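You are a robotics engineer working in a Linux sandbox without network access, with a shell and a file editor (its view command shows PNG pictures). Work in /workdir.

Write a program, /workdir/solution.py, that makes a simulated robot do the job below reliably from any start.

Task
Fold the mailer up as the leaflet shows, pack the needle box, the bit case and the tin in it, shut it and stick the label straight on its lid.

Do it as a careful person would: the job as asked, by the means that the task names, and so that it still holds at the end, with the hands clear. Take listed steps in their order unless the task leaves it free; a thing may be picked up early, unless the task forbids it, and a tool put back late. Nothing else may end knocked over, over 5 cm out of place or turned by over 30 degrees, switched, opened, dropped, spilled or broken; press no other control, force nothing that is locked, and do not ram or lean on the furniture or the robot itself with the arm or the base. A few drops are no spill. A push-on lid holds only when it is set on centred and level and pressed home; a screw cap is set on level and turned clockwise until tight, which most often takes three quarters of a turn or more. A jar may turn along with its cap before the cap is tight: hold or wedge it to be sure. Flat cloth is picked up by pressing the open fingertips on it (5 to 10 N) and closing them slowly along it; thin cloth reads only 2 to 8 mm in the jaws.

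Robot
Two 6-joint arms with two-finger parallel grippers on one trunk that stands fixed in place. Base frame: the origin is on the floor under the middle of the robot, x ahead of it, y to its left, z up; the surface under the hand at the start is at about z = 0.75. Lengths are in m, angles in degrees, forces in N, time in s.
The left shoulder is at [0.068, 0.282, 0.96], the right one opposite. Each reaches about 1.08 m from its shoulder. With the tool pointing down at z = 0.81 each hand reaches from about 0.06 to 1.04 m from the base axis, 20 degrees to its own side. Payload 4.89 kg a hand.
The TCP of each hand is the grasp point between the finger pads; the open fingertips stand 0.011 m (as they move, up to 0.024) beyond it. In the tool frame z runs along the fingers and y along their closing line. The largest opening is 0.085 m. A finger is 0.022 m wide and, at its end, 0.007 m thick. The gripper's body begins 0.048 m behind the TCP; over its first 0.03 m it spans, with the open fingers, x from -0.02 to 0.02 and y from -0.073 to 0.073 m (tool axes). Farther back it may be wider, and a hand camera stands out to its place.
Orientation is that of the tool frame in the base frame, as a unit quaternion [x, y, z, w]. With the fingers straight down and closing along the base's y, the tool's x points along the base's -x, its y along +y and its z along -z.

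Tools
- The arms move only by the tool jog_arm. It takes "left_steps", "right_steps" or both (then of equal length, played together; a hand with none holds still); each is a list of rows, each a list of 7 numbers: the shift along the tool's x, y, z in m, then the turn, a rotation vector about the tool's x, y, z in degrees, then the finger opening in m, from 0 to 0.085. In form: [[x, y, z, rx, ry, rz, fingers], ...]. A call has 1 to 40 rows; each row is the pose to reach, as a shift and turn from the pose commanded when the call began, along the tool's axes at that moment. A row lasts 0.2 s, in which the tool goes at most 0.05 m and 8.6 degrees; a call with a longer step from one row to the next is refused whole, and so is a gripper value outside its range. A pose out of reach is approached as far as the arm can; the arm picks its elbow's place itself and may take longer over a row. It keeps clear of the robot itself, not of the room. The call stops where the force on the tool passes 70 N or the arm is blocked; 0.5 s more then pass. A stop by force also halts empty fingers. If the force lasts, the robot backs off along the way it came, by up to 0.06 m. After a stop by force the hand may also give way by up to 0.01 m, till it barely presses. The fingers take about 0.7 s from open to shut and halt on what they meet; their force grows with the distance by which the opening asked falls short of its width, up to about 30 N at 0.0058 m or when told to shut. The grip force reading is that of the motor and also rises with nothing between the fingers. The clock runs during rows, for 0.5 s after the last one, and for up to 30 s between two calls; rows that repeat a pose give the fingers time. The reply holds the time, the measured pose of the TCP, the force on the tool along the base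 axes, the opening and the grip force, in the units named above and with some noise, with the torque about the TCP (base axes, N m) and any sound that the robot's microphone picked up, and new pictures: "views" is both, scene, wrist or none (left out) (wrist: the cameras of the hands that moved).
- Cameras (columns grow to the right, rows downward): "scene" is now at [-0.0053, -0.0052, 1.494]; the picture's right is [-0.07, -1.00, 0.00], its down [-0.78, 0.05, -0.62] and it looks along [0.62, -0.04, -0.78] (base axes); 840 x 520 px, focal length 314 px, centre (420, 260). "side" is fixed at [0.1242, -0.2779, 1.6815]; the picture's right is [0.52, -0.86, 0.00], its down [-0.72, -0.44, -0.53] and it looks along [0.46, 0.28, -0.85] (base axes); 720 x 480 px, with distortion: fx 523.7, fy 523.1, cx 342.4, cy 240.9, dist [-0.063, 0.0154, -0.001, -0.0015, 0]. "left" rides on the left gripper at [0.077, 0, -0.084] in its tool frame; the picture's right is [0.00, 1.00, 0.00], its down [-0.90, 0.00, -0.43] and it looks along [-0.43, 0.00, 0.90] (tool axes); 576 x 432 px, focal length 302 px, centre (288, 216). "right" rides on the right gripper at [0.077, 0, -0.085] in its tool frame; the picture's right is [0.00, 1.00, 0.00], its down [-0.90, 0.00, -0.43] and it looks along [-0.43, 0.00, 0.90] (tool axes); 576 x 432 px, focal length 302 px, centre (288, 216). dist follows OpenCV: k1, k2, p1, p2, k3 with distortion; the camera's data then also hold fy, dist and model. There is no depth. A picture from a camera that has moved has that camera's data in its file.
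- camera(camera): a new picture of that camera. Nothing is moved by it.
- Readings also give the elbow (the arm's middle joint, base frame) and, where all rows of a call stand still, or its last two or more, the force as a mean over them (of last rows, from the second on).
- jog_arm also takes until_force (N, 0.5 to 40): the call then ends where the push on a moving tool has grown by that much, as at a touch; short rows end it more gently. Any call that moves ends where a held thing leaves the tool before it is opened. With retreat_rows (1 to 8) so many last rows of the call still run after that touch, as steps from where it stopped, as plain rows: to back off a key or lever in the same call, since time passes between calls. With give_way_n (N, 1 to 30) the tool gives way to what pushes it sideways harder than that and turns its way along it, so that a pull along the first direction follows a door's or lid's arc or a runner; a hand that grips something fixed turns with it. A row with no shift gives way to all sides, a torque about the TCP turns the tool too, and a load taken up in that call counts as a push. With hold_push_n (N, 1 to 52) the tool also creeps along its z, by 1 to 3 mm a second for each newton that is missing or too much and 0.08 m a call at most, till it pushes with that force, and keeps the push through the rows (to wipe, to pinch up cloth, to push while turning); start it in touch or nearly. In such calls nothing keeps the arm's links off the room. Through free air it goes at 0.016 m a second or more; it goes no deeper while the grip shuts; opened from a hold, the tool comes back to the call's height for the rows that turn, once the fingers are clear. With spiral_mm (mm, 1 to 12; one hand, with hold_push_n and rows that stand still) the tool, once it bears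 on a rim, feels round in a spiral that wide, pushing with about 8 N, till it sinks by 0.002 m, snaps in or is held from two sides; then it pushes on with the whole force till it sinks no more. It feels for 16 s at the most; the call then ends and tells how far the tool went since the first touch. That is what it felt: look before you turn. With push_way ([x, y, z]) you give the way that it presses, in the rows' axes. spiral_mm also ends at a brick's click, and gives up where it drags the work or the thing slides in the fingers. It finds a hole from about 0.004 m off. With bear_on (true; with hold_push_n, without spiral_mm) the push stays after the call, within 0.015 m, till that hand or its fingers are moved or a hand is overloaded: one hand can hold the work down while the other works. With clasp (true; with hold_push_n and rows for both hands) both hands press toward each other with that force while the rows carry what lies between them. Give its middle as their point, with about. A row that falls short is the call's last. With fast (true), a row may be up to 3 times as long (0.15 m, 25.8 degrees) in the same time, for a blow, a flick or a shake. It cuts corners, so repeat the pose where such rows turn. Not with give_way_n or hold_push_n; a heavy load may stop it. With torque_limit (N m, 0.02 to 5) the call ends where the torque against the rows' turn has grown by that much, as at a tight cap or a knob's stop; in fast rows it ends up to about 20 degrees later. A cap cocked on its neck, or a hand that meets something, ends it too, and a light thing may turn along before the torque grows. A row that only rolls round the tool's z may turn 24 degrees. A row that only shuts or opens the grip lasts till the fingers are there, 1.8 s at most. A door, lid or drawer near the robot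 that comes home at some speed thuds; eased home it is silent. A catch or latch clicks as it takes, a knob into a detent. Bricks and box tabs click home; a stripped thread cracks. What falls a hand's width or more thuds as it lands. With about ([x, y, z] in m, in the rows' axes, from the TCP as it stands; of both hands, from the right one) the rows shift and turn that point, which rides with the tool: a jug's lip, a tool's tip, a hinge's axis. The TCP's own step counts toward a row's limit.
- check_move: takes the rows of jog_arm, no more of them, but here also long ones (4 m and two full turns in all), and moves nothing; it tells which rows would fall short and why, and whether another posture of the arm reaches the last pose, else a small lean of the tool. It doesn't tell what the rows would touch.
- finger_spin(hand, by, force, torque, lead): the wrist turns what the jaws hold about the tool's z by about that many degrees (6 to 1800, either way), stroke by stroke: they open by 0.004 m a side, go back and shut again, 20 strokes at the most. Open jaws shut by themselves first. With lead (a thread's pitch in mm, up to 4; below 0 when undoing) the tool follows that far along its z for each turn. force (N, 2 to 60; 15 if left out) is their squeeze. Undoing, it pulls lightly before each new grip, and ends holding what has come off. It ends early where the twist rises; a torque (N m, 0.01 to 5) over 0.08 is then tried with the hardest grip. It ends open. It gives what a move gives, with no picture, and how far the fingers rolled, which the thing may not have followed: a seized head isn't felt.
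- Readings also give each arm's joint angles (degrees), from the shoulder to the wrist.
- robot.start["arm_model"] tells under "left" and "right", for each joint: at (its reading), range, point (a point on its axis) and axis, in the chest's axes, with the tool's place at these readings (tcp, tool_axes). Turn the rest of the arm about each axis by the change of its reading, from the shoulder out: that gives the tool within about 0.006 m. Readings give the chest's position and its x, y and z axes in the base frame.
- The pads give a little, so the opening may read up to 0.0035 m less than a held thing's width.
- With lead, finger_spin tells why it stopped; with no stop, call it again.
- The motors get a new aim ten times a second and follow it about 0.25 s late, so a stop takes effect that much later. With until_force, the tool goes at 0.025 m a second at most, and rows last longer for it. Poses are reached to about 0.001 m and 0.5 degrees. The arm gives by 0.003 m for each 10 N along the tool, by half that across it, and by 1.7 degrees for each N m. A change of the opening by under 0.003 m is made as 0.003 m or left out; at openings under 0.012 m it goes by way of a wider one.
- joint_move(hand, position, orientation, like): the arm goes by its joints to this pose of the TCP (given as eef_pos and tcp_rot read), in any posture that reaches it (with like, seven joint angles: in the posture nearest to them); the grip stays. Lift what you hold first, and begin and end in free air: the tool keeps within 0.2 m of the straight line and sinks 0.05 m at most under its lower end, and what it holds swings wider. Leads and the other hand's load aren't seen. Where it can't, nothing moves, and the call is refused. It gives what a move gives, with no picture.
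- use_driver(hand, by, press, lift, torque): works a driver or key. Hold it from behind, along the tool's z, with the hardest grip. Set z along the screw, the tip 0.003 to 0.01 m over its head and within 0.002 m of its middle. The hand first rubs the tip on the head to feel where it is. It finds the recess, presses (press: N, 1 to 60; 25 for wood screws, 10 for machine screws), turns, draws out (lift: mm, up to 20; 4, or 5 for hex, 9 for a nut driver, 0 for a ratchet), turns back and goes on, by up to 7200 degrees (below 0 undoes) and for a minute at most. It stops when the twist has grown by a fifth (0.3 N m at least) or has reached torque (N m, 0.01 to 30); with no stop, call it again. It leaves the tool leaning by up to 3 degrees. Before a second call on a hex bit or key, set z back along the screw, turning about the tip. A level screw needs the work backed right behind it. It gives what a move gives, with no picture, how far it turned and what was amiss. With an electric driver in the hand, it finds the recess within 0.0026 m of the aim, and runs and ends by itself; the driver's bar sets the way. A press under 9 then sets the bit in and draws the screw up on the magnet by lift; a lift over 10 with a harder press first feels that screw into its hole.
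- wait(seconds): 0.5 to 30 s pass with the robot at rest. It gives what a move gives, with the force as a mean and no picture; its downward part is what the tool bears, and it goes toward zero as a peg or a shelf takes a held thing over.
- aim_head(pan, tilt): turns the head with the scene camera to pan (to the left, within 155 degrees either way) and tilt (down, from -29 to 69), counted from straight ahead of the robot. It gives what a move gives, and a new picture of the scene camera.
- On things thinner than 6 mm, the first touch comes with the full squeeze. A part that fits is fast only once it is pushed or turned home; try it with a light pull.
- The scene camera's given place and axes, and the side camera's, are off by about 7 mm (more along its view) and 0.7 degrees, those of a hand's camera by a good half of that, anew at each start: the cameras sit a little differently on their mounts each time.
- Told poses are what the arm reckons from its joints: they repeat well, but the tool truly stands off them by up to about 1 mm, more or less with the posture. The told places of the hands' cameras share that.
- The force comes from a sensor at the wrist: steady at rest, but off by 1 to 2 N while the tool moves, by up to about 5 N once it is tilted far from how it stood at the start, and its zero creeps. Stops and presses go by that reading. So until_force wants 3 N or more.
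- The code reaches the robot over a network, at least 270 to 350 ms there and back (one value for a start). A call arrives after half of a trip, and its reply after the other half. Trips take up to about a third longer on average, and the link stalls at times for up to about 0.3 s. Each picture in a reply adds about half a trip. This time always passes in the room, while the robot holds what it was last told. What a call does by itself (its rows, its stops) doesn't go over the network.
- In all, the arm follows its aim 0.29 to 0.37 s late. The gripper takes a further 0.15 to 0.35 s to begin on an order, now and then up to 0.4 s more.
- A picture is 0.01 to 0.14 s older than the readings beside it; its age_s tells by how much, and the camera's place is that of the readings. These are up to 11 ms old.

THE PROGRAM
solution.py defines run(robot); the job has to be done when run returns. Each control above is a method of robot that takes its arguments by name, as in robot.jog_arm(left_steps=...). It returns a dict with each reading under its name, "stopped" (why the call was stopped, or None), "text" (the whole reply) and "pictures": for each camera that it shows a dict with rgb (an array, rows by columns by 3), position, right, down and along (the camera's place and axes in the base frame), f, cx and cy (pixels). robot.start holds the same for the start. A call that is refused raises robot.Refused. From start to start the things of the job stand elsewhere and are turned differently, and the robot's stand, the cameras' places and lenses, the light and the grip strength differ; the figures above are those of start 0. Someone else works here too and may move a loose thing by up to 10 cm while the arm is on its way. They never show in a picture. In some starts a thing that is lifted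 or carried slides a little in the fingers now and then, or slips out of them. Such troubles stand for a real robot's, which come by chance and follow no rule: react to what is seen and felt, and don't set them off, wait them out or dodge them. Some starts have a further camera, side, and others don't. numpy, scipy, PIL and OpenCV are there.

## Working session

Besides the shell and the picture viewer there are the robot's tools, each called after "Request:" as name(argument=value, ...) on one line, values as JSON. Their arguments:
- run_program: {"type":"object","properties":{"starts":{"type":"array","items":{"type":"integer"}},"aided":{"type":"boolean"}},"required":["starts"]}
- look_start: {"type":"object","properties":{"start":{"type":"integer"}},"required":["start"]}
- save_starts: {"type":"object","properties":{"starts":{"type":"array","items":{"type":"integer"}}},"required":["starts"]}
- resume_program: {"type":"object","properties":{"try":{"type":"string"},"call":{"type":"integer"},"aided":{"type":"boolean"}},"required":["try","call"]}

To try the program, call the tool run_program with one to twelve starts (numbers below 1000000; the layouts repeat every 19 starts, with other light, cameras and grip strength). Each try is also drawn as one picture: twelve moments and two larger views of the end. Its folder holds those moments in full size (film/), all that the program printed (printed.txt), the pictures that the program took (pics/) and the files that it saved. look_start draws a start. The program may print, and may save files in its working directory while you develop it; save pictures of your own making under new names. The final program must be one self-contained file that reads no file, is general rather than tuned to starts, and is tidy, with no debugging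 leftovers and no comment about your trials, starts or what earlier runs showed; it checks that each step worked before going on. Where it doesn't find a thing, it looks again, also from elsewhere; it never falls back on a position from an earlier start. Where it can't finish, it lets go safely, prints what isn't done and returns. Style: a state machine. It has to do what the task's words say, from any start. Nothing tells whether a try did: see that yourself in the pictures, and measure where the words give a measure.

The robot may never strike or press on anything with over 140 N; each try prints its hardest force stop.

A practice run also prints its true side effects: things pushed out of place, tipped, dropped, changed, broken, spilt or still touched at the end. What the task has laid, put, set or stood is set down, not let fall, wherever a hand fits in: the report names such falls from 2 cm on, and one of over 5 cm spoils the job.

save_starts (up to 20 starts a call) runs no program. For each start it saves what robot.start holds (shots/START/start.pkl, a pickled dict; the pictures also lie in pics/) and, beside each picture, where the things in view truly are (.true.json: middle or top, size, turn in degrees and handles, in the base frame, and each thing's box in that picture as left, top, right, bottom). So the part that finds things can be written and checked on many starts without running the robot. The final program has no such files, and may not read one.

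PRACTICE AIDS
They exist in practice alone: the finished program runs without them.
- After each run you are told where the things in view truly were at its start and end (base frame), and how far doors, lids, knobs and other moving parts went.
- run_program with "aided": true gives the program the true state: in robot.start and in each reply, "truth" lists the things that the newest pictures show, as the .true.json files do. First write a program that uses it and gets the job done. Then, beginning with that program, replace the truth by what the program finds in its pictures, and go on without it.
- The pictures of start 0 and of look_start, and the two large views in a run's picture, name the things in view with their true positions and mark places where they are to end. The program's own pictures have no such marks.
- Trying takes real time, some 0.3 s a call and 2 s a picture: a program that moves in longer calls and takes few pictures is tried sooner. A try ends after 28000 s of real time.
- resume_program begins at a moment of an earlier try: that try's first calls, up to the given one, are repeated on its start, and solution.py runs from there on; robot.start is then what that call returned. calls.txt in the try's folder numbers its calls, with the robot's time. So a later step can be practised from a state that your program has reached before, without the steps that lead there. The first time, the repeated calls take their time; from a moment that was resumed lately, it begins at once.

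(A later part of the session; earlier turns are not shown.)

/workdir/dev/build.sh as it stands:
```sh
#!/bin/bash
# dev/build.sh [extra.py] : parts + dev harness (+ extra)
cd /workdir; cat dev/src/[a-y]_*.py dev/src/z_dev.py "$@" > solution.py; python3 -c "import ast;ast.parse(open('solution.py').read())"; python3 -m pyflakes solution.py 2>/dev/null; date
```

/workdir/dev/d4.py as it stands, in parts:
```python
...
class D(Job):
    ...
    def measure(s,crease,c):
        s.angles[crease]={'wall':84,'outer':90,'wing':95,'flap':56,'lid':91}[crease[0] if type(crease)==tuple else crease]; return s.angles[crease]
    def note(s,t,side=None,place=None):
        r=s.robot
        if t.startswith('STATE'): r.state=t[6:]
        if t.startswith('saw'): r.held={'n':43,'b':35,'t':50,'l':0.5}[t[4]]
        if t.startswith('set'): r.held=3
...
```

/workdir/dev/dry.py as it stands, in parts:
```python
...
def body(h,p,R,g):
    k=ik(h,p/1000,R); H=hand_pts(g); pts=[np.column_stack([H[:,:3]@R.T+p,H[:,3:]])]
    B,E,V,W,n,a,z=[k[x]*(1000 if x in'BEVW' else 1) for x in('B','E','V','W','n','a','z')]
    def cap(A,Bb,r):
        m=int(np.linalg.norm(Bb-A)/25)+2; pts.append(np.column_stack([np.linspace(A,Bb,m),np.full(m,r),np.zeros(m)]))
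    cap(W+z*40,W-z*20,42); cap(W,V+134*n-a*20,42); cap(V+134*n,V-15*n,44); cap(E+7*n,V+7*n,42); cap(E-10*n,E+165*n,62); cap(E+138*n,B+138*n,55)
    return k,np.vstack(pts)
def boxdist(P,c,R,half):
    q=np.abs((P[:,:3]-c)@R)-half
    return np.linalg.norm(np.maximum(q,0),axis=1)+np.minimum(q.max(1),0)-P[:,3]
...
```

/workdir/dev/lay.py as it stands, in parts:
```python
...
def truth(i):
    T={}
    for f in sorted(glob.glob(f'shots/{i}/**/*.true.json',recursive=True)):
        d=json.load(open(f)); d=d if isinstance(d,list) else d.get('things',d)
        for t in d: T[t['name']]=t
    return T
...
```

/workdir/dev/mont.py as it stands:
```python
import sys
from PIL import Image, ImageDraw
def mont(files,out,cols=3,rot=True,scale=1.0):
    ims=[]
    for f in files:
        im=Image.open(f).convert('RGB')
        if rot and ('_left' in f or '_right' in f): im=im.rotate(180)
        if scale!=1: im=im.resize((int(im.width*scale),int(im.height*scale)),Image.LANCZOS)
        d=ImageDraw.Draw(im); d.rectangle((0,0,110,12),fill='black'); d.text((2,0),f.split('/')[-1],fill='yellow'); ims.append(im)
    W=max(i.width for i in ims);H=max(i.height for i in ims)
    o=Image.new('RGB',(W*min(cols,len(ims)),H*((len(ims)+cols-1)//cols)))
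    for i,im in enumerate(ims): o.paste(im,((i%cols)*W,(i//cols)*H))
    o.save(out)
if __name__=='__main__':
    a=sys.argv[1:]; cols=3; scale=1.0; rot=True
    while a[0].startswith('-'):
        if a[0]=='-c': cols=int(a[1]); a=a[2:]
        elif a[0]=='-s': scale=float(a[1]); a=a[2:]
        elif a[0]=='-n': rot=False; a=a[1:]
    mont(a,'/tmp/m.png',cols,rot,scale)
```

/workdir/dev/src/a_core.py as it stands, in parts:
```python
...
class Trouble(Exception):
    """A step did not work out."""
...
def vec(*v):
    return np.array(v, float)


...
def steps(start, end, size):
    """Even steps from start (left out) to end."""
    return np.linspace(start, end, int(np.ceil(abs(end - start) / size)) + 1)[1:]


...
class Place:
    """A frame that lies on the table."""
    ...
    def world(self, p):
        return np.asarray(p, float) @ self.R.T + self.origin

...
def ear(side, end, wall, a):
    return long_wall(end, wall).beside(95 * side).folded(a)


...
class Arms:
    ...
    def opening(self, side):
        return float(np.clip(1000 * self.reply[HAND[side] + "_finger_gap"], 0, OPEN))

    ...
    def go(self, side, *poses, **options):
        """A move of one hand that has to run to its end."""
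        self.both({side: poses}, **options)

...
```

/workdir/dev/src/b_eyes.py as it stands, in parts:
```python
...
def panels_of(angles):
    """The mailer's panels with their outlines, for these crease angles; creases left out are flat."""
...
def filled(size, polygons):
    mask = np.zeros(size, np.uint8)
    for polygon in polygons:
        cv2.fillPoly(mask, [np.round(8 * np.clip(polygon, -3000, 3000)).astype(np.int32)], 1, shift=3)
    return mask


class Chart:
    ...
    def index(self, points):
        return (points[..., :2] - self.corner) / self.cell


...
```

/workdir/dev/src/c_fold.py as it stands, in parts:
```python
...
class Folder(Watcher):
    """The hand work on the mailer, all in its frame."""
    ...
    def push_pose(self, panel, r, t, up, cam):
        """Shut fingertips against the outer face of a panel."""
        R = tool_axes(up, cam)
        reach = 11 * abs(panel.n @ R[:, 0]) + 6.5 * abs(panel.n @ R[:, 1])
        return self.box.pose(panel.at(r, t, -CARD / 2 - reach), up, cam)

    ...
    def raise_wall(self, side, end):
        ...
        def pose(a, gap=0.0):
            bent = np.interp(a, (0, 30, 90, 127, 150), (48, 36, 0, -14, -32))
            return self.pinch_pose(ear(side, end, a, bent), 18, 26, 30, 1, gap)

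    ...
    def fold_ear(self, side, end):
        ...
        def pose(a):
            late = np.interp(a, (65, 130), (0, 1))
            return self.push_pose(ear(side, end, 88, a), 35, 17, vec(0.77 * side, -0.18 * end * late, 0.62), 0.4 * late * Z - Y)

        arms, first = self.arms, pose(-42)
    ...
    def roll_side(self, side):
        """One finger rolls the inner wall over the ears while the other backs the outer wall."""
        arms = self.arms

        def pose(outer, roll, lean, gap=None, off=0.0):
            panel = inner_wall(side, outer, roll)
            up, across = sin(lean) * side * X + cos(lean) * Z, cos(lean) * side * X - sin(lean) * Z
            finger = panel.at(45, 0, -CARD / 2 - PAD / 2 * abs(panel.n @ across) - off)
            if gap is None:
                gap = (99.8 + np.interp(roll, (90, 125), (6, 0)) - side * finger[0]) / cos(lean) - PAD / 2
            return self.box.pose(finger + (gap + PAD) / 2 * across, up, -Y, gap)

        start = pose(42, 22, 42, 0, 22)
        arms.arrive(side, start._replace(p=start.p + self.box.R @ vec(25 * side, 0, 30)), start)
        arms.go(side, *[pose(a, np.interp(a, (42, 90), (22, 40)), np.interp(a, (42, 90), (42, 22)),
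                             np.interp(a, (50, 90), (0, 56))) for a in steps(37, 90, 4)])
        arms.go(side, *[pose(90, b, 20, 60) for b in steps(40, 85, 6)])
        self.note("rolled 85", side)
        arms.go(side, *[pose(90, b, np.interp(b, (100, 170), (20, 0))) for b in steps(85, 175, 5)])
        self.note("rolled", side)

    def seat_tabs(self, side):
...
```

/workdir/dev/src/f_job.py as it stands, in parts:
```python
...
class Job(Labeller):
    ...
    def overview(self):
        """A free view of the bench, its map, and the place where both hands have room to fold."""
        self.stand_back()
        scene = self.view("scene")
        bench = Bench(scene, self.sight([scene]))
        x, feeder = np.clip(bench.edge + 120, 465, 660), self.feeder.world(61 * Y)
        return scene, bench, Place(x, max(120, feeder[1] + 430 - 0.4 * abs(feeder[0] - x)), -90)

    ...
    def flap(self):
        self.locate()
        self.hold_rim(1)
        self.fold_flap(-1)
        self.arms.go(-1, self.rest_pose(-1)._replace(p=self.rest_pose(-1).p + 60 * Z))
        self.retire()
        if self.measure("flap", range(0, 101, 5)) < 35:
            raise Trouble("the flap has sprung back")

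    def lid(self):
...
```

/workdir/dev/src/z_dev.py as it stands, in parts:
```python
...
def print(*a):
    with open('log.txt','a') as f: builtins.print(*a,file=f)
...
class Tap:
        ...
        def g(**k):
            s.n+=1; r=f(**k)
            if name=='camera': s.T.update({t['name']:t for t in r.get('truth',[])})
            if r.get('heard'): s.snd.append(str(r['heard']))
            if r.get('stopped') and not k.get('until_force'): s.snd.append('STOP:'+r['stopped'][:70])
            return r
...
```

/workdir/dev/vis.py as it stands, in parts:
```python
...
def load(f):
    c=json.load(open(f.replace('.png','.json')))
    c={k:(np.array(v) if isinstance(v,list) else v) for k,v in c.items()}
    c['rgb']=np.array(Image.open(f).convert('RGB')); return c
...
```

```bash
cd /workdir && cat > dev/from.sh <<'E'
#!/bin/bash
# dev/from.sh RUN "state" N starts... : N log lines from the first time of that state
r=$1; st=$2; n=$3; shift 3
for s in "$@"; do echo "== $s"; awk -v st="STATE $st" 'index($0,st){f=1} f' runs/${r}_start$s/log.txt | grep -v "peck.*g1[0-9]$" | sed 's/ STOP:stopped in row 1 ([a-z]* hand): the held thing left the tool; the comman*d*//; s/(the readings are from after.*//' | cut -c1-170 | head -$n; done
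E
chmod +x dev/from.sh; dev/from.sh 030 "left side" 14 15 13 17 2; dev/from.sh 030 "left side" 30 7;  dev/from.sh 030 "right side" 22 9; dev/from.sh 030 "right ears" 22 5
```

```text
== 15
[522|261] STATE left side
[522|264] sight 0.97 err 0.7 0.0 -0.8
[532|268] sight 0.95 err 0.6 -0.6 -0.2
[548|272] pried -0.6 l[-171,0,60] F[-1,0,8] g0 LIW=98
[552|275] to seize l[-229,0,67] F[-1,0,-2] g46 M[-1,1,1] LIW=51
[568|282] side let go l[-190,0,126] F[0,0,-1] g36 M[-2,1,1] LIW=29
[576|286] rolled 85 l[-83,0,73] F[-4,1,6] g63 M[-2,1,1] LIW=106 LWT=10 LOW=66 LFE=97 LBE=102
[582|288] rolled l[-85,1,56] F[17,-8,53] g68 M[-2,2,1] LIW=116 LWT=4 LOW=79
Could not roll and lock the left wall: stopped in row 3 (left hand): the force on the tool passed its limit at 81 N 
[584|290] trouble l[-85,5,56] F[0,2,10] g77 M[-5,4,0] LBE=100 STOP:stopped in row 3 (left hand): the force on the tool passed its limit a
[593|294] STATE left side
[593|297] sight 0.86 err 1.2 -0.2 0.2 LIW=67 LWT=2 LOW=43 LFE=86 LBE=87
[600|301] sight 0.92 err 2.5 -0.2 -0.1 BW=90
[614|306] rolled 85 l[-85,0,74] F[-8,-3,11] g62 M[-2,1,1] LIW=114 LFE=97 LBE=97
== 13
[566|285] STATE left side
[566|288] sight 0.97 err 1.0 -1.0 -0.8
[577|293] sight 0.98 err 0.7 -1.4 -0.4
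[592|297] pried -0.1 l[-171,0,62] F[0,0,8] g0 LIW=96 LWT=3
[597|300] to seize l[-229,0,67] F[2,0,0] g46 M[-1,1,1] LIW=50 LWT=-0
[613|307] side let go l[-190,0,127] F[1,0,0] g36 M[-1,2,1] LIW=30
[622|311] rolled 85 l[-83,0,72] F[-2,1,6] g64 M[-1,2,1] LIW=106 LWT=10 LOW=67 LFE=94 LBE=100
[628|313] rolled l[-84,0,56] F[30,-8,48] g82 M[-2,2,0] LIW=114 LWT=4 LOW=78 LFE=99
Could not roll and lock the left wall: stopped in row 3 (left hand): the force on the tool passed its limit at 83 N 
[630|315] trouble l[-85,4,57] F[0,3,9] g79 M[-4,4,0] LBE=98 STOP:stopped in row 3 (left hand): the force on the tool passed its limit a
[639|319] STATE left side
[639|322] sight 0.93 err 1.1 -1.2 0.4 LIW=66 LWT=2 LOW=42 LFE=86 LBE=86
[647|326] sight 0.93 err 1.2 -0.9 -0.2 BW=89
[660|331] rolled 85 l[-85,1,75] F[-7,-2,12] g63 M[-1,2,0] LIW=114 LFE=99 LBE=99
== 17
[550|278] STATE left side
[550|281] sight 0.97 err 0.5 -2.1 -0.2
[560|285] sight 0.96 err 1.2 -1.5 -0.4
[576|289] pried -1.0 l[-171,0,61] F[0,2,8] g0 M[-1,2,0] LIW=96 LWT=2
[581|292] to seize l[-230,0,67] F[1,-2,0] g46 M[-1,2,0] LIW=50 LWT=-0
[596|299] side let go l[-190,0,127] F[1,-1,0] g36 M[-2,2,1] LIW=30
[605|303] rolled 85 l[-84,0,75] F[-7,-4,13] g62 M[-2,3,0] LIW=107 LWT=10 LFE=108 LOW=61 LBE=109
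Could not roll and lock the left wall: stopped in row 15 (left hand): the force on the tool passed its limit at 77 N 
[609|305] trouble l[-70,3,59] F[-2,1,11] g26 M[-6,5,0] LIW=111 LWT=6 LOW=75 LFE=95 STOP:stopped in row 15 (left hand): the force on the tool passed its limit 
[619|309] STATE left side
[619|312] sight 0.86 err 0.9 -1.8 0.2 LIW=64 LWT=1 LOW=39 LFE=88 LBE=88
[628|317] sight 0.90 err 2.0 -1.6 0.3 BW=90
[642|322] rolled 85 l[-84,-1,74] F[-6,-3,11] g62 M[-1,2,0] LIW=114 LFE=90
[647|324] rolled l[-93,0,36] F[-1,-2,25] g36 M[-2,2,0] LIW=112 LFE=85 LOW=48 LWT=8
== 2
[524|265] STATE left side
[524|268] sight 0.96 err 0.2 -1.7 -0.4
[534|272] sight 0.97 err 0.4 -1.3 -0.5
[551|276] pried -0.8 l[-171,0,61] F[-1,-1,8] g0 LIW=95 LWT=4
[555|279] to seize l[-229,0,67] F[1,2,0] g46 LIW=50 LWT=-0
[570|286] side let go l[-189,0,127] F[1,1,0] g36 M[-1,2,1] LIW=30
[578|290] rolled 85 l[-83,0,74] F[-3,-1,9] g62 M[-1,2,1] LIW=106 LWT=10 LOW=67 LFE=96 LBE=100
Could not roll and lock the left wall: stopped in row 18 (left hand): the force on the tool passed its limit at 71 N 
[584|292] trouble l[-72,3,58] F[9,0,14] g17 M[-10,4,0] LIW=113 LWT=5 LOW=77 LFE=93 LBE=93 STOP:stopped in row 18 (left hand): the force on the tool passed its limit 
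[593|296] STATE left side
[593|299] sight 0.93 err 0.0 -1.1 -0.5 LIW=65 LWT=1 LOW=41 LFE=88 LBE=88
[601|303] sight 0.97 err 1.8 -1.0 0.0
[614|308] rolled 85 l[-85,2,73] F[-7,-1,12] g62 LIW=114 LBE=91 LFE=91
[619|310] rolled l[-94,3,34] F[0,2,13] g54 LIW=110 LOW=56 LBE=86 LFE=86 LWT=8
== 7
[537|266] STATE left side
[537|269] sight 0.94 err -0.1 -0.5 -0.3
[546|273] sight 0.95 err 0.4 -0.7 -0.0
[562|277] pried -0.7 l[-171,0,61] F[-1,-1,9] g0 LIW=96 LWT=3
[567|280] to seize l[-229,0,67] F[0,0,3] g46 LIW=50 LWT=-0
[582|287] side let go l[-189,0,127] F[0,0,1] g36 M[-1,2,1] LIW=30
[590|291] rolled 85 l[-84,-1,74] F[-6,-4,17] g63 M[-1,2,0] LIW=106 LWT=10 LOW=66 LFE=100 LBE=101
Could not roll and lock the left wall: stopped in row 18 (left hand): the force on the tool passed its limit at 74 N 
[595|293] trouble l[-77,1,57] F[2,0,8] g38 M[-6,3,0] LIW=113 LWT=6 LOW=78 LFE=95 LBE=94 STOP:stopped in row 18 (left hand): the force on the tool passed its limit 
[604|297] STATE left side
[604|300] sight 0.94 err 0.9 -1.3 -0.1 LIW=65 LWT=1 LOW=41 LFE=87 LBE=87
[612|304] sight 0.93 err 2.8 -1.3 0.6
[625|309] rolled 85 l[-84,0,75] F[-7,-3,12] g62 LIW=114 LFE=92 LBE=92
[630|311] rolled l[-92,1,37] F[0,-2,16] g52 M[-1,2,-1] LIW=110 LOW=57 LFE=86 LBE=86 LWT=8
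[639|316] peck 95.0 l[-97,27,31] F[-15,-6,61] g72 M[-1,3,-1] LOW=47 LFE=93 STOP:stopped in row 7 (left hand): the held thing left the tool; the comman STOP:stopped in row
Could not roll and lock the left wall: stopped in row 3 (left hand): the force on the tool passed its limit at 73 N 
[641|318] trouble l[-99,28,32] F[-7,-5,16] g66 M[1,4,-1] LBE=90 STOP:stopped in row 3 (left hand): the force on the tool passed its limit a
[649|322] STATE left side
[649|325] sight 0.91 err 0.9 -1.0 -0.1 LIW=68 LWT=2 LOW=38 LBE=84
[657|329] sight 0.95 err 2.8 -0.9 0.5 BW=90
[669|334] rolled 85 l[-84,1,74] F[-7,-2,12] g62 M[-2,1,0] LIW=115 LBE=93
[674|336] rolled l[-93,1,37] F[2,-2,24] g42 M[-1,2,0] LIW=112 LOW=53 LFE=120 LBE=117 LWT=8
[681|339] peck 95.0 l[-96,28,29] F[-3,3,49] g72 M[-1,2,0]
Could not roll and lock the left wall: stopped in row 6 (left hand): the force on the tool passed its limit at 82 N 
[683|340] trouble l[-98,28,29] F[-2,-2,9] g70 M[-1,3,0] LBE=150 LIW=116 LOW=34 LFE=87 LWT=9 STOP:stopped in row 6 (left hand): the force on the tool passed its limit a
[693|344] STATE left side
[693|347] sight 0.91 err 0.4 -1.0 0.6 LIW=75 LWT=2 LOW=31 LFE=94 LBE=91
[701|351] sight 0.94 err 2.5 -0.9 0.3
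[715|356] rolled 85 l[-81,1,69] F[-1,1,2] g60 LIW=126
[720|358] rolled l[-93,1,25] F[0,0,2] g13 LIW=155 LOW=20
== 9
[448|228] STATE right side
[448|231] sight 0.97 err -0.3 -0.4 -0.1
[456|235] sight 0.95 err -0.1 -0.5 -0.0 BW=86
[471|239] pried -0.2 r[170,-1,61] F[0,-1,7] g0 RIW=97 RWT=2
[476|242] to seize r[229,0,67] F[1,-2,2] g46 RIW=51 RWT=-0
[491|249] side let go r[190,-1,127] F[0,-2,1] g36 RIW=30
[499|253] rolled 85 r[83,-1,74] F[3,0,9] g64 RIW=105 RWT=11 ROW=70 RFE=95
[504|255] rolled r[86,0,37] F[-18,-2,19] g37 RIW=139 RWT=15 ROW=90 RFE=90
Could not roll and lock the right wall: stopped in row 2 (right hand): the force on the tool passed its limit at 106 N 
[509|258] trouble l[-41,-2,3] F[2,-3,7] g19 M[1,2,0] RWT=19 RIW=129 STOP:stopped in row 2 (right hand): the force on the tool passed its limit 
[522|262] STATE right side
[522|265] sight 0.93 err -0.9 -0.9 -0.4 RIW=80 RWT=10 ROW=49 RBE=88
[530|269] sight 0.91 err -2.9 -0.9 -0.3
[543|274] rolled 85 r[83,0,75] F[7,-2,11] g63 RIW=106 RWT=13 RFE=115 RBE=115 ROW=56
[549|276] rolled r[90,1,35] F[-5,0,11] g58 M[1,1,1] ROW=61 RFE=86 RBE=86 RWT=10
[559|281] peck 95.0 r[92,27,34] F[5,-3,61] g72 M[1,2,1] RIW=103 ROW=55 RWT=15 STOP:stopped in row 7 (right hand): the held thing left the tool; the comma STOP:stopped in 
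Could not roll and lock the right wall: stopped in row 3 (right hand): the force on the tool passed its limit at 75 N 
[561|283] trouble l[-41,-4,3] F[0,0,1] g19 M[-1,3,1] RBE=94 RFE=91 STOP:stopped in row 3 (right hand): the force on the tool passed its limit 
[569|287] STATE right side
[569|290] sight 0.93 err -0.5 -0.5 -0.9 RIW=80 RWT=9 ROW=40 RBE=82
[578|294] sight 0.89 err -1.7 -0.8 -0.4
[592|299] rolled 85 r[82,0,73] F[6,-2,9] g62 RIW=109 RFE=109 RBE=108 RWT=12 ROW=46
== 5
[369|186] STATE right ears
[369|189] sight 0.97 err -0.1 0.1 0.2
[377|193] sight 0.99 err -0.3 -0.4 0.2 BW=87
[394|197] ear over r[63,-34,19] F[2,-1,0] g0 RFE=161 FW=78
Could not fold the right ears in: the right hand does not get to its place
[403|202] trouble l[-42,-4,2] F[-3,-8,41] g20
[411|206] STATE right ears
[411|209] sight 0.99 err 0.4 -0.6 0.1 RFE=94
[420|213] sight 0.99 err 0.1 -1.3 0.3
[436|217] ear over r[65,-34,19] F[2,-2,0] g0 RFE=160
Could not fold the right ears in: the right hand does not get to its place
[444|222] trouble l[-41,-3,2] F[-1,-5,38] g20
[452|226] STATE right ears
[452|229] sight 0.99 err 0.4 0.2 -0.0 RFE=95
[462|233] sight 1.00 err 0.3 -0.8 0.5
[478|238] ear over r[63,-35,19] F[2,-1,0] g0 RFE=162
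Could not fold the right ears in: stopped in row 1 (right hand): the arm was blocked (forearm on something outside); the commanded pose is now the measured one
[487|243] trouble l[-41,-3,2] F[1,-6,39] g21 STOP:stopped in row 1 (right hand): the arm was blocked (forearm on somethi
[495|247] STATE right ears
[495|250] sight 0.98 err 0.2 -0.2 -0.2 RFE=97
[504|255] sight 1.00 err -0.3 -1.4 0.6
[519|259] ear over r[64,-34,19] F[2,-1,-1] g0 RFE=160
```

```bash
cd /workdir && for s in 18 5 15; do python3 - <<E
import json
print($s,[(d['state'],[round(v) for v in d['box'][:3]]) for d in map(json.loads,open('runs/030_start$s/states.txt')) if d['box'] and d['state']!='clear' and d['attempt']==0])
E
done; python3 - <<'E'
import json,glob
for f in sorted(glob.glob('/workdir/runs/030_start5/pics/*scene.json'))[-22:]:
    d=json.load(open(f)); print(f.split('/')[-1],d.get('clock'),end='; ')
print(d)
E
sed -n 196,204p runs/030_start5/calls.txt
```

```text
18 [('square', [627, -1, -72]), ('front wall', [562, 116, -90]), ('back wall', [570, 113, -95]), ('left ears', [560, 120, -102]), ('right ears', [560, 120, -102]), ('right side', [565, 122, -101]), ('left side', [569, 121, -100]), ('needles', [572, 122, -101]), ('bits', [572, 122, -101]), ('tin', [572, 122, -101]), ('right wing', [572, 122, -101]), ('left wing', [573, 122, -101]), ('flap', [573, 122, -101]), ('lid', [574, 122, -101]), ('label', [574, 123, -101])]
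5 [('square', [612, 31, -99]), ('front wall', [565, 120, -92]), ('back wall', [572, 116, -96]), ('left ears', [560, 125, -105]), ('right ears', [560, 125, -105])]
15 [('square', [632, -62, -87]), ('front wall', [610, 116, -91]), ('back wall', [617, 113, -95]), ('left ears', [609, 119, -100]), ('right ears', [609, 119, -100]), ('right side', [610, 120, -100]), ('left side', [612, 119, -101])]
171_scene.json None; 176_scene.json None; 183_scene.json None; 190_scene.json None; 194_scene.json None; 202_scene.json None; 213_scene.json None; 218_scene.json None; 224_scene.json None; 229_scene.json None; 233_scene.json None; 238_scene.json None; 244_scene.json None; 249_scene.json None; 253_scene.json None; 258_scene.json None; 265_scene.json None; 270_scene.json None; 274_scene.json None; 280_scene.json None; 286_scene.json None; 291_scene.json None; {'position': [-0.0079, 0.0111, 1.4932], 'right': [0.1408, -0.99, 0.0], 'down': [-0.7788, -0.1107, -0.6174], 'along': [0.6112, 0.0869, -0.7867], 'f': 361.1, 'cx': 420.0, 'cy': 260.0, 'age_s': 0.115}
196 389.9 s jog_arm
197 393.8 s wait
198 394.1 s camera
199 396.9 s jog_arm
200 398.5 s jog_arm
201 400.6 s jog_arm
202 403.1 s jog_arm
203 403.5 s camera
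204 406.2 s jog_arm
```

```bash
cd /workdir && python3 dev/mont.py -c 2 runs/030_start5/pics/218_scene.png runs/030_start5/pics/224_scene.png; ls runs/030_start5/film; cat dev/kin.py
```

```text
00_0s.png
01_56s.png
02_94s.png
03_141s.png
04_204s.png
05_283s.png
06_310s.png
07_369s.png
08_412s.png
09_479s.png
10_504s.png
11_536s.png
import numpy as np
SIDE={'right':1,'left':-1}
LIM=np.array([[-170,170],[-95,112],[2,164],[-66,273],[-170,170],[-175,175]])
def ik(h,p,R,flip=False):
    """joint angles (6) and link points, or None"""
    s=SIDE[h]; z=R[:,2]; W=p-0.242*z; B=np.array([0.06,-0.42*s,0.96]); d=W-B
    rho=np.hypot(d[0],d[1])
    if rho<0.135: return None
    az=np.arctan2(d[1],d[0])-s*np.arcsin(0.134/rho)
    e=np.array([np.cos(az),np.sin(az),0]); n=np.array([-np.sin(az),np.cos(az),0])
    a=np.cross(z,n); sn=np.linalg.norm(a); a=a/max(sn,1e-9)
    if flip: a=-a
    q6=np.degrees(np.arctan2(sn,s*z@n))*(-1 if flip else 1)
    V=W-0.1*a-s*0.134*n; u=(V-B)@e; v=V[2]-B[2]; D=np.hypot(u,v)
    c=(D*D-0.425**2-0.392**2)/(2*0.425*0.392)
    q4=np.arccos(np.clip(c,-1,1)); q2=np.arctan2(u,v)-np.arctan2(0.392*np.sin(q4),0.425+0.392*np.cos(q4))
    q5=np.degrees(q2+q4-np.arctan2(a@e,a[2]))+90; q5=(q5+76.5)%360-76.5
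    x=R[:,0]; q7=s*np.degrees(np.arctan2(np.cross(-a,x)@z,-a@x))
    q=np.array([s*np.degrees(az),np.degrees(q2),np.degrees(q4),q5,q6,q7])
    E=B+0.425*(np.sin(q2)*e+[0,0,np.cos(q2)])
    return dict(q=q,D=D,B=B,E=E,V=V,W=W,n=s*n,a=a,z=z)
if __name__=='__main__':
    import pickle
    from scipy.spatial.transform import Rotation as Rot
    for i in (0,3,13):
        st=pickle.load(open(f'shots/{i}/start.pkl','rb'))
        for h in SIDE:
            k=ik(h,np.array(st[h+'_eef_pos']),Rot.from_quat(st[h+'_tcp_rot']).as_matrix())
            print(h,k['q'].round(1),st[h+'_joint angles'],(k['E']+0.0*k['n']).round(3),st[h+'_elbow'])
```

View /tmp/m.png

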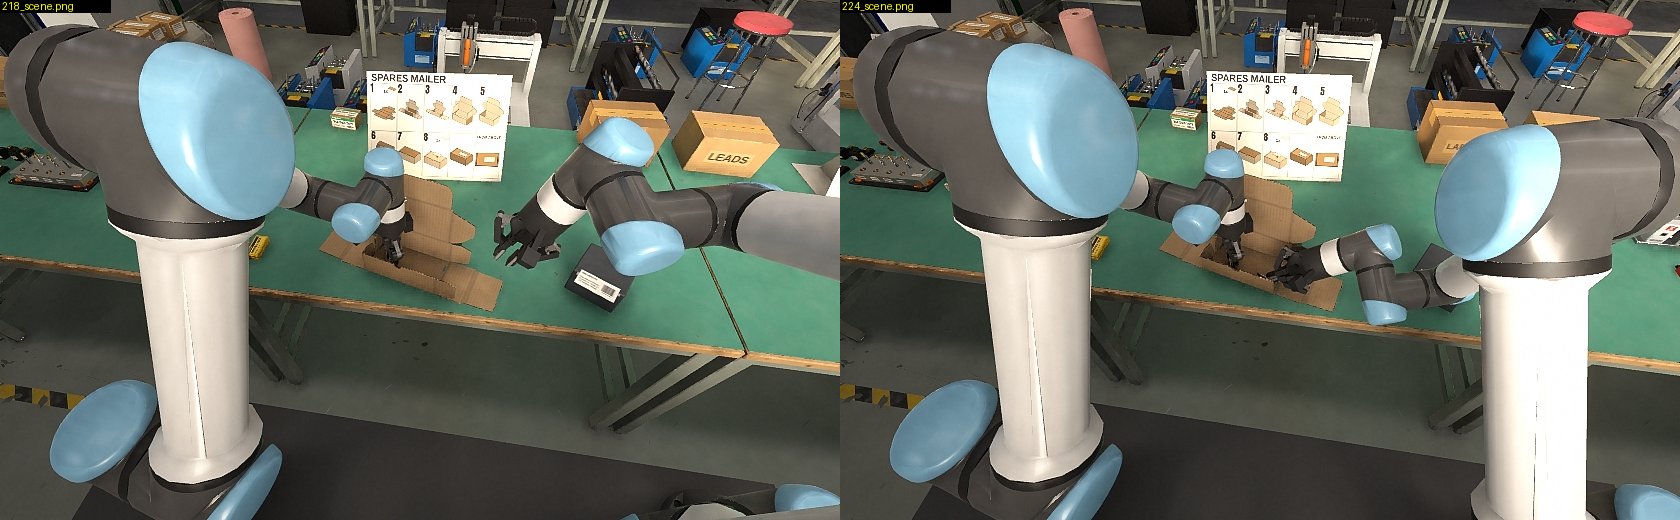

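```bash
cd /workdir && cat > dev/d7.py <<'E'
"""feeder clearance of the right back ear pose"""
import sys,glob; sys.path.insert(0,'dev')
from dry import *
from lay import truth
exec(''.join(open(f).read() for f in sorted(glob.glob('/workdir/dev/src/[a-c]_*.py'))))
f=Folder.__new__(Folder)
for st,bx,by,yaw in eval(sys.argv[1]):
    t=truth(st)['label']; L=Place(t['centre'][0]*1000,t['centre'][1]*1000,t['yaw']); o=(L.world(vec(0,61,37)),L.R,vec(60,59,38))
    f.box=Place(bx,by,yaw); out=[]
    for end in -1,1:
      row=[]
      for a in (-42,-10,30,70,100,130,168):
        late=np.interp(a,(65,130),(0,1)); p=f.push_pose(ear(1,end,88,a),35,17,vec(.77,-.18*end*late,.62),.4*late*Z-Y)
        k,B=body('right',p.p,p.R,0); d=boxdist(B,*o); row.append(int(d.min()))
      out.append(row)
    print(st,bx,by,yaw,out,'V',(k['V']*1000).round())
E
python3 dev/d7.py "[(5,560,125,-105),(18,560,120,-102),(5,560,120,-90),(18,560,120,-90),(5,560,120,-82),(5,560,160,-90),(5,560,200,-90),(5,520,120,-90),(5,600,120,-90)]"
```

```text
5 560 125 -105 [[90, 88, 76, 53, 42, 39, 40], [20, 23, 29, 30, 31, 34, 25]] V [ 454. -281.  865.]
18 560 120 -102 [[79, 78, 66, 45, 39, 40, 38], [26, 28, 29, 27, 23, 22, 14]] V [ 461. -290.  868.]
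5 560 120 -90 [[70, 69, 61, 50, 58, 66, 61], [47, 50, 52, 46, 29, 16, 13]] V [ 500. -299.  881.]
18 560 120 -90 [[65, 64, 57, 49, 58, 66, 61], [47, 50, 52, 46, 29, 15, 12]] V [ 500. -299.  881.]
5 560 120 -82 [[69, 70, 69, 67, 76, 83, 79], [63, 66, 68, 63, 45, 28, 25]] V [ 528. -300.  894.]
5 560 160 -90 [[59, 55, 48, 42, 49, 57, 52], [40, 43, 44, 38, 23, 13, 10]] V [ 513. -261.  877.]
5 560 200 -90 [[57, 51, 43, 37, 42, 49, 47], [34, 36, 36, 31, 19, 13, 12]] V [ 525. -222.  873.]
5 520 120 -90 [[95, 94, 81, 61, 59, 65, 62], [46, 49, 51, 46, 35, 29, 23]] V [ 464. -300.  880.]
5 600 120 -90 [[51, 53, 51, 50, 59, 67, 63], [48, 51, 52, 47, 30, 15, 13]] V [ 536. -299.  883.]
```

```bash
cd /workdir && python3 - <<'E'
s=open('dev/dry.py').read()
s=s.replace("cap(V+134*n,V-15*n,44);","cap(V+134*n,V-35*n,54);").replace("cap(W,V+134*n-a*20,42)","cap(W,V+134*n-a*30,48)")
open('dev/dry.py','w').write(s)
E
cat > dev/d6.py <<'E'
"""clearances of the right back ear pose"""
import sys,glob; sys.path.insert(0,'dev')
from dry import *
from lay import truth
from scipy.spatial import cKDTree
exec(''.join(open(f).read() for f in sorted(glob.glob('/workdir/dev/src/[a-c]_*.py'))))
def cloud(parts,box):
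    P=[]
    for pn,o in parts:
        o=np.array(o,np.float32); g=np.mgrid[0:200:2,-100:101:2].reshape(2,-1).T.astype(float)
        m=filled((210,220),[o[:,::-1]+(105,2)]); g=g[m[(g[:,0]+2).astype(int),(g[:,1]+105).astype(int)]>0]
        P.append(pn.o+g[:,:1]*pn.u+g[:,1:]*pn.e)
    return cKDTree(box.world(np.vstack(P)))
f=Folder.__new__(Folder)
t=truth(5)['label']; L=Place(t['centre'][0]*1000,t['centre'][1]*1000,t['yaw']); o=(L.world(vec(0,50,37)),L.R,vec(60,72,38))
for yaw,out,yl,upz,k,a0,a1 in eval(sys.argv[1]):
    f.box=box=Place(560,120,yaw); side=end=1
    h=box.pose(vec(-41,-5,3),Z,-X-Y,20); H=body('left',h.p,h.R,20)[1]
    W=[];E=[];F=[];A=[]
    for a in (-42,-10,30,50,70,85,100,115,130,150,168):
        wa=88-10*max(0,a-100)/68
        P=panels_of({('wall',1):88,('wall',-1):88,('ear',side,end):a,('wall',end):wa})
        tw=cloud([P[3],P[16]],box); te=cloud([P[2],P[12]],box)
        late=np.interp(a,(a0,a1),(0,1)); up=vec(.77,0,.62)*(1-late)+late*vec(out,-yl,upz); p=f.push_pose(ear(side,end,88,a),35,17,up,k*late*Z-Y)
        kk,B=body('right',p.p,p.R,0); N=B[B[:,4]==0]
        W.append((tw.query(N[:,:3])[0]-N[:,3]-1.5).min()); E.append((te.query(N[:,:3])[0]-N[:,3]-1.5).min()); F.append(boxdist(B,*o).min())
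        A.append((np.linalg.norm(H[:,None,:3]-B[None,:,:3],axis=2)-H[:,None,3]-B[None,:,3]).min())
    I=lambda v:str(np.round(np.minimum(v,60)).astype(int).tolist()).replace(' ','')
    print((yaw,out,yl,upz,k,a0,a1),'wing',I(W),'own',int(min(E)),'hold',int(min(A)),'feeder',I(F))
E
python3 dev/d6.py "[(-105,.77,.18,.62,.4,65,130),(-90,.77,.18,.62,.4,65,130),(-90,.77,.08,.62,.6,65,130),(-90,.7,.2,.7,.6,65,130),(-90,.66,.3,.74,.5,50,110),(-90,.66,.25,.74,.7,50,110),(-84,.7,.2,.7,.6,65,130),(-84,.74,.12,.66,.6,65,130)]"
```

```text
(-105, 0.77, 0.18, 0.62, 0.4, 65, 130) wing [17,12,13,16,21,25,24,28,28,25,19] own 0 hold 75 feeder [11,13,15,16,12,7,0,-3,-5,-7,-10]
(-90, 0.77, 0.18, 0.62, 0.4, 65, 130) wing [17,12,13,16,21,25,24,28,28,25,19] own 0 hold 75 feeder [38,41,42,41,37,28,19,12,5,3,2]
(-90, 0.77, 0.08, 0.62, 0.6, 65, 130) wing [17,12,13,16,20,20,17,17,16,17,13] own 0 hold 78 feeder [38,41,42,41,38,33,28,23,19,18,17]
(-90, 0.7, 0.2, 0.7, 0.6, 65, 130) wing [17,12,13,16,21,23,22,25,26,20,14] own 0 hold 69 feeder [38,41,42,41,38,34,31,29,27,26,25]
(-90, 0.66, 0.3, 0.74, 0.5, 50, 110) wing [17,12,13,16,23,29,30,28,24,19,14] own 0 hold 62 feeder [38,41,42,41,35,31,28,26,25,25,24]
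(-90, 0.66, 0.25, 0.74, 0.7, 50, 110) wing [17,12,13,16,19,23,24,27,27,21,15] own 0 hold 65 feeder [38,41,42,41,38,35,34,33,32,31,31]
(-84, 0.7, 0.2, 0.7, 0.6, 65, 130) wing [17,12,13,16,21,23,22,25,26,20,14] own 0 hold 69 feeder [49,53,54,54,51,46,41,38,35,33,33]
(-84, 0.74, 0.12, 0.66, 0.6, 65, 130) wing [17,12,13,16,20,21,20,21,20,19,14] own 0 hold 74 feeder [49,53,54,54,51,47,42,39,35,34,33]
```

```bash
cd /workdir && python3 - <<'E'
def sub(f,a,b):
    s=open(f).read(); assert s.count(a)==1,(f,a,s.count(a)); open(f,'w').write(s.replace(a,b))
c='dev/src/c_fold.py'; j='dev/src/f_job.py'
sub(c,'''            late = np.interp(a, (65, 130), (0, 1))
            return self.push_pose(ear(side, end, 88, a), 35, 17, vec(0.77 * side, -0.18 * end * late, 0.62), 0.4 * late * Z - Y)
''','''            late = np.interp(a, (50, 115), (0, 1))
            lean = vec(-0.11 * side, -0.25, 0.12) if end > 0 else 0.18 * Y
            return self.push_pose(ear(side, end, 88, a), 35, 17, vec(0.77 * side, 0, 0.62) + late * lean, 0.6 * late * Z - Y)
''')
sub(c,"(48, 36, 0, -14, -32)","(48, 36, 6, -14, -32)")
sub(c,'''np.interp(roll, (90, 125), (6, 0))''','''np.interp(roll, (40, 85, 125), (24, 4, 0))''')
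sub(c,'''        start = pose(42, 22, 42, 0, 22)''','''        start = pose(42, 22, 44, 0, 22)''')
sub(c,'''        arms.go(side, *[pose(a, np.interp(a, (42, 90), (22, 40)), np.interp(a, (42, 90), (42, 22)),
                             np.interp(a, (50, 90), (0, 56))) for a in steps(37, 90, 4)])
        arms.go(side, *[pose(90, b, 20, 60) for b in steps(40, 85, 6)])
        self.note("rolled 85", side)
        arms.go(side, *[pose(90, b, np.interp(b, (100, 170), (20, 0))) for b in steps(85, 175, 5)])
        self.note("rolled", side)
''','''        arms.go(side, *[pose(a, np.interp(a, (42, 90), (22, 40)), 44, np.interp(a, (48, 86), (0, 75)))
                        for a in steps(37, 90, 4)])
        self.note("rolled 40", side)
        for stage in (40, 85), (85, 175):
            arms.go(side, *[pose(90, b, np.interp(b, (40, 100, 170), (44, 20, 0))) for b in steps(*stage, 5)], until_force=25)
            self.note(f"rolled {stage[1]}", side)
        if arms.opening(side) > 24:
            raise Trouble("the inner wall did not roll in")
''')
sub(j,'''abs(feeder[0] - x)), -90)''','''abs(feeder[0] - x)), -86)''')
sub(j,'''self.measure("flap", range(0, 101, 5))''','''self.measure("flap", range(0, 61, 5))''')
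E
sed -i 's/r.obst\[.\.feeder.\]=(L.world(vec(0,61,37)),L.R,vec(60,59,37))/r.obst[".feeder"]=(L.world(vec(0,61,37)),L.R,vec(60,59,37))/' dev/d4.py
(python3 dev/d4.py 32 n 5 17 & python3 dev/d4.py 32 n 1 2 & python3 dev/d4.py 32 n 12 10 & wait) 2>&1 | grep -E "##|feeder|end|reach|leaflet" | sed -E 's/[lr](table|rate|sing|lim)=-?[0-9]+ ?//g' | cut -c1-120; python3 dev/d4.py 7 p 15
```

```text
## 1
  [269] right ears fold_ear:754<ears: r:.feeder=28
  [412] left side unbear:291<side: arms=27## 12
  [422] left side seat_tabs:821<side: arms=22## 5
  [632] label take_label:1031<label: r:.feeder=20
  [633] label take_label:1032<label: r:.feeder=20
  [635] label take_label:1033<label: r:.feeder=28
  [636] label take_label:1035<label: r:.feeder=30
  end None 700 [465.         126.50637603 750.        ]
## 2
  [19] clear pick:931<clear: l:leaflet=29
  [20] clear pick:931<clear: l:leaflet=29
  [21] clear pick:940<clear: l:leaflet=29
  [22] clear pick:941<clear: l:leaflet=29
  [23] clear pick:942<clear: l:leaflet=29
  [25] clear pick:945<clear: l:leaflet=29
  [645] label take_label:1031<label: r:.feeder=27
  [647] label take_label:1032<label: r:.feeder=27
  end None 714 [465. 120. 750.]
## 10
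  [650] label take_label:1031<label: r:.feeder=18
  [652] label take_label:1032<label: r:.feeder=18
  [653] label take_label:1033<label: r:.feeder=27
  [655] label take_label:1035<label: r:.feeder=29
  end None 719 [550. 120. 750.]
## 17
  [282] right ears fold_ear:754<ears: r:.feeder=31
  [651] label take_label:1031<label: r:.feeder=24
  [652] label take_label:1032<label: r:.feeder=24
  [654] label take_label:1033<label: r:.feeder=31
  [649] label take_label:1031<label: r:.feeder=31
  [651] label take_label:1032<label: r:.feeder=31
  end None 718 [660.         120.70244043 750.        ]
  end None 720 [465. 120. 750.]
  [642] label take_label:1031<label: r:.feeder=18
  [644] label take_label:1032<label: r:.feeder=18
  [645] label take_label:1033<label: r:.feeder=27
  [647] label take_label:1035<label: r:.feeder=29
  end None 711 [500.         167.38255134 750.        ]
## 15
  [318] right ears seize:719<square_wall: r:card=6
  [319] right ears seize:720<square_wall: r:card=6
  [367] right side roll_side:807<side: r:card=5
  [372] right side roll_side:807<side: r:card=2
  [374] right side seat_tabs:819<side: r:card=6
  [376] right side seat_tabs:821<side: r:card=5
  [423] left side roll_side:807<side: l:card=5
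  [428] left side roll_side:807<side: l:card=2
  [430] left side seat_tabs:819<side: l:card=6
  [432] left side seat_tabs:821<side: l:card=5
  end None 725 [625. 120. 750.]
```

```bash
cd /workdir && dev/build.sh
```

```text
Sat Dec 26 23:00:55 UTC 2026
```

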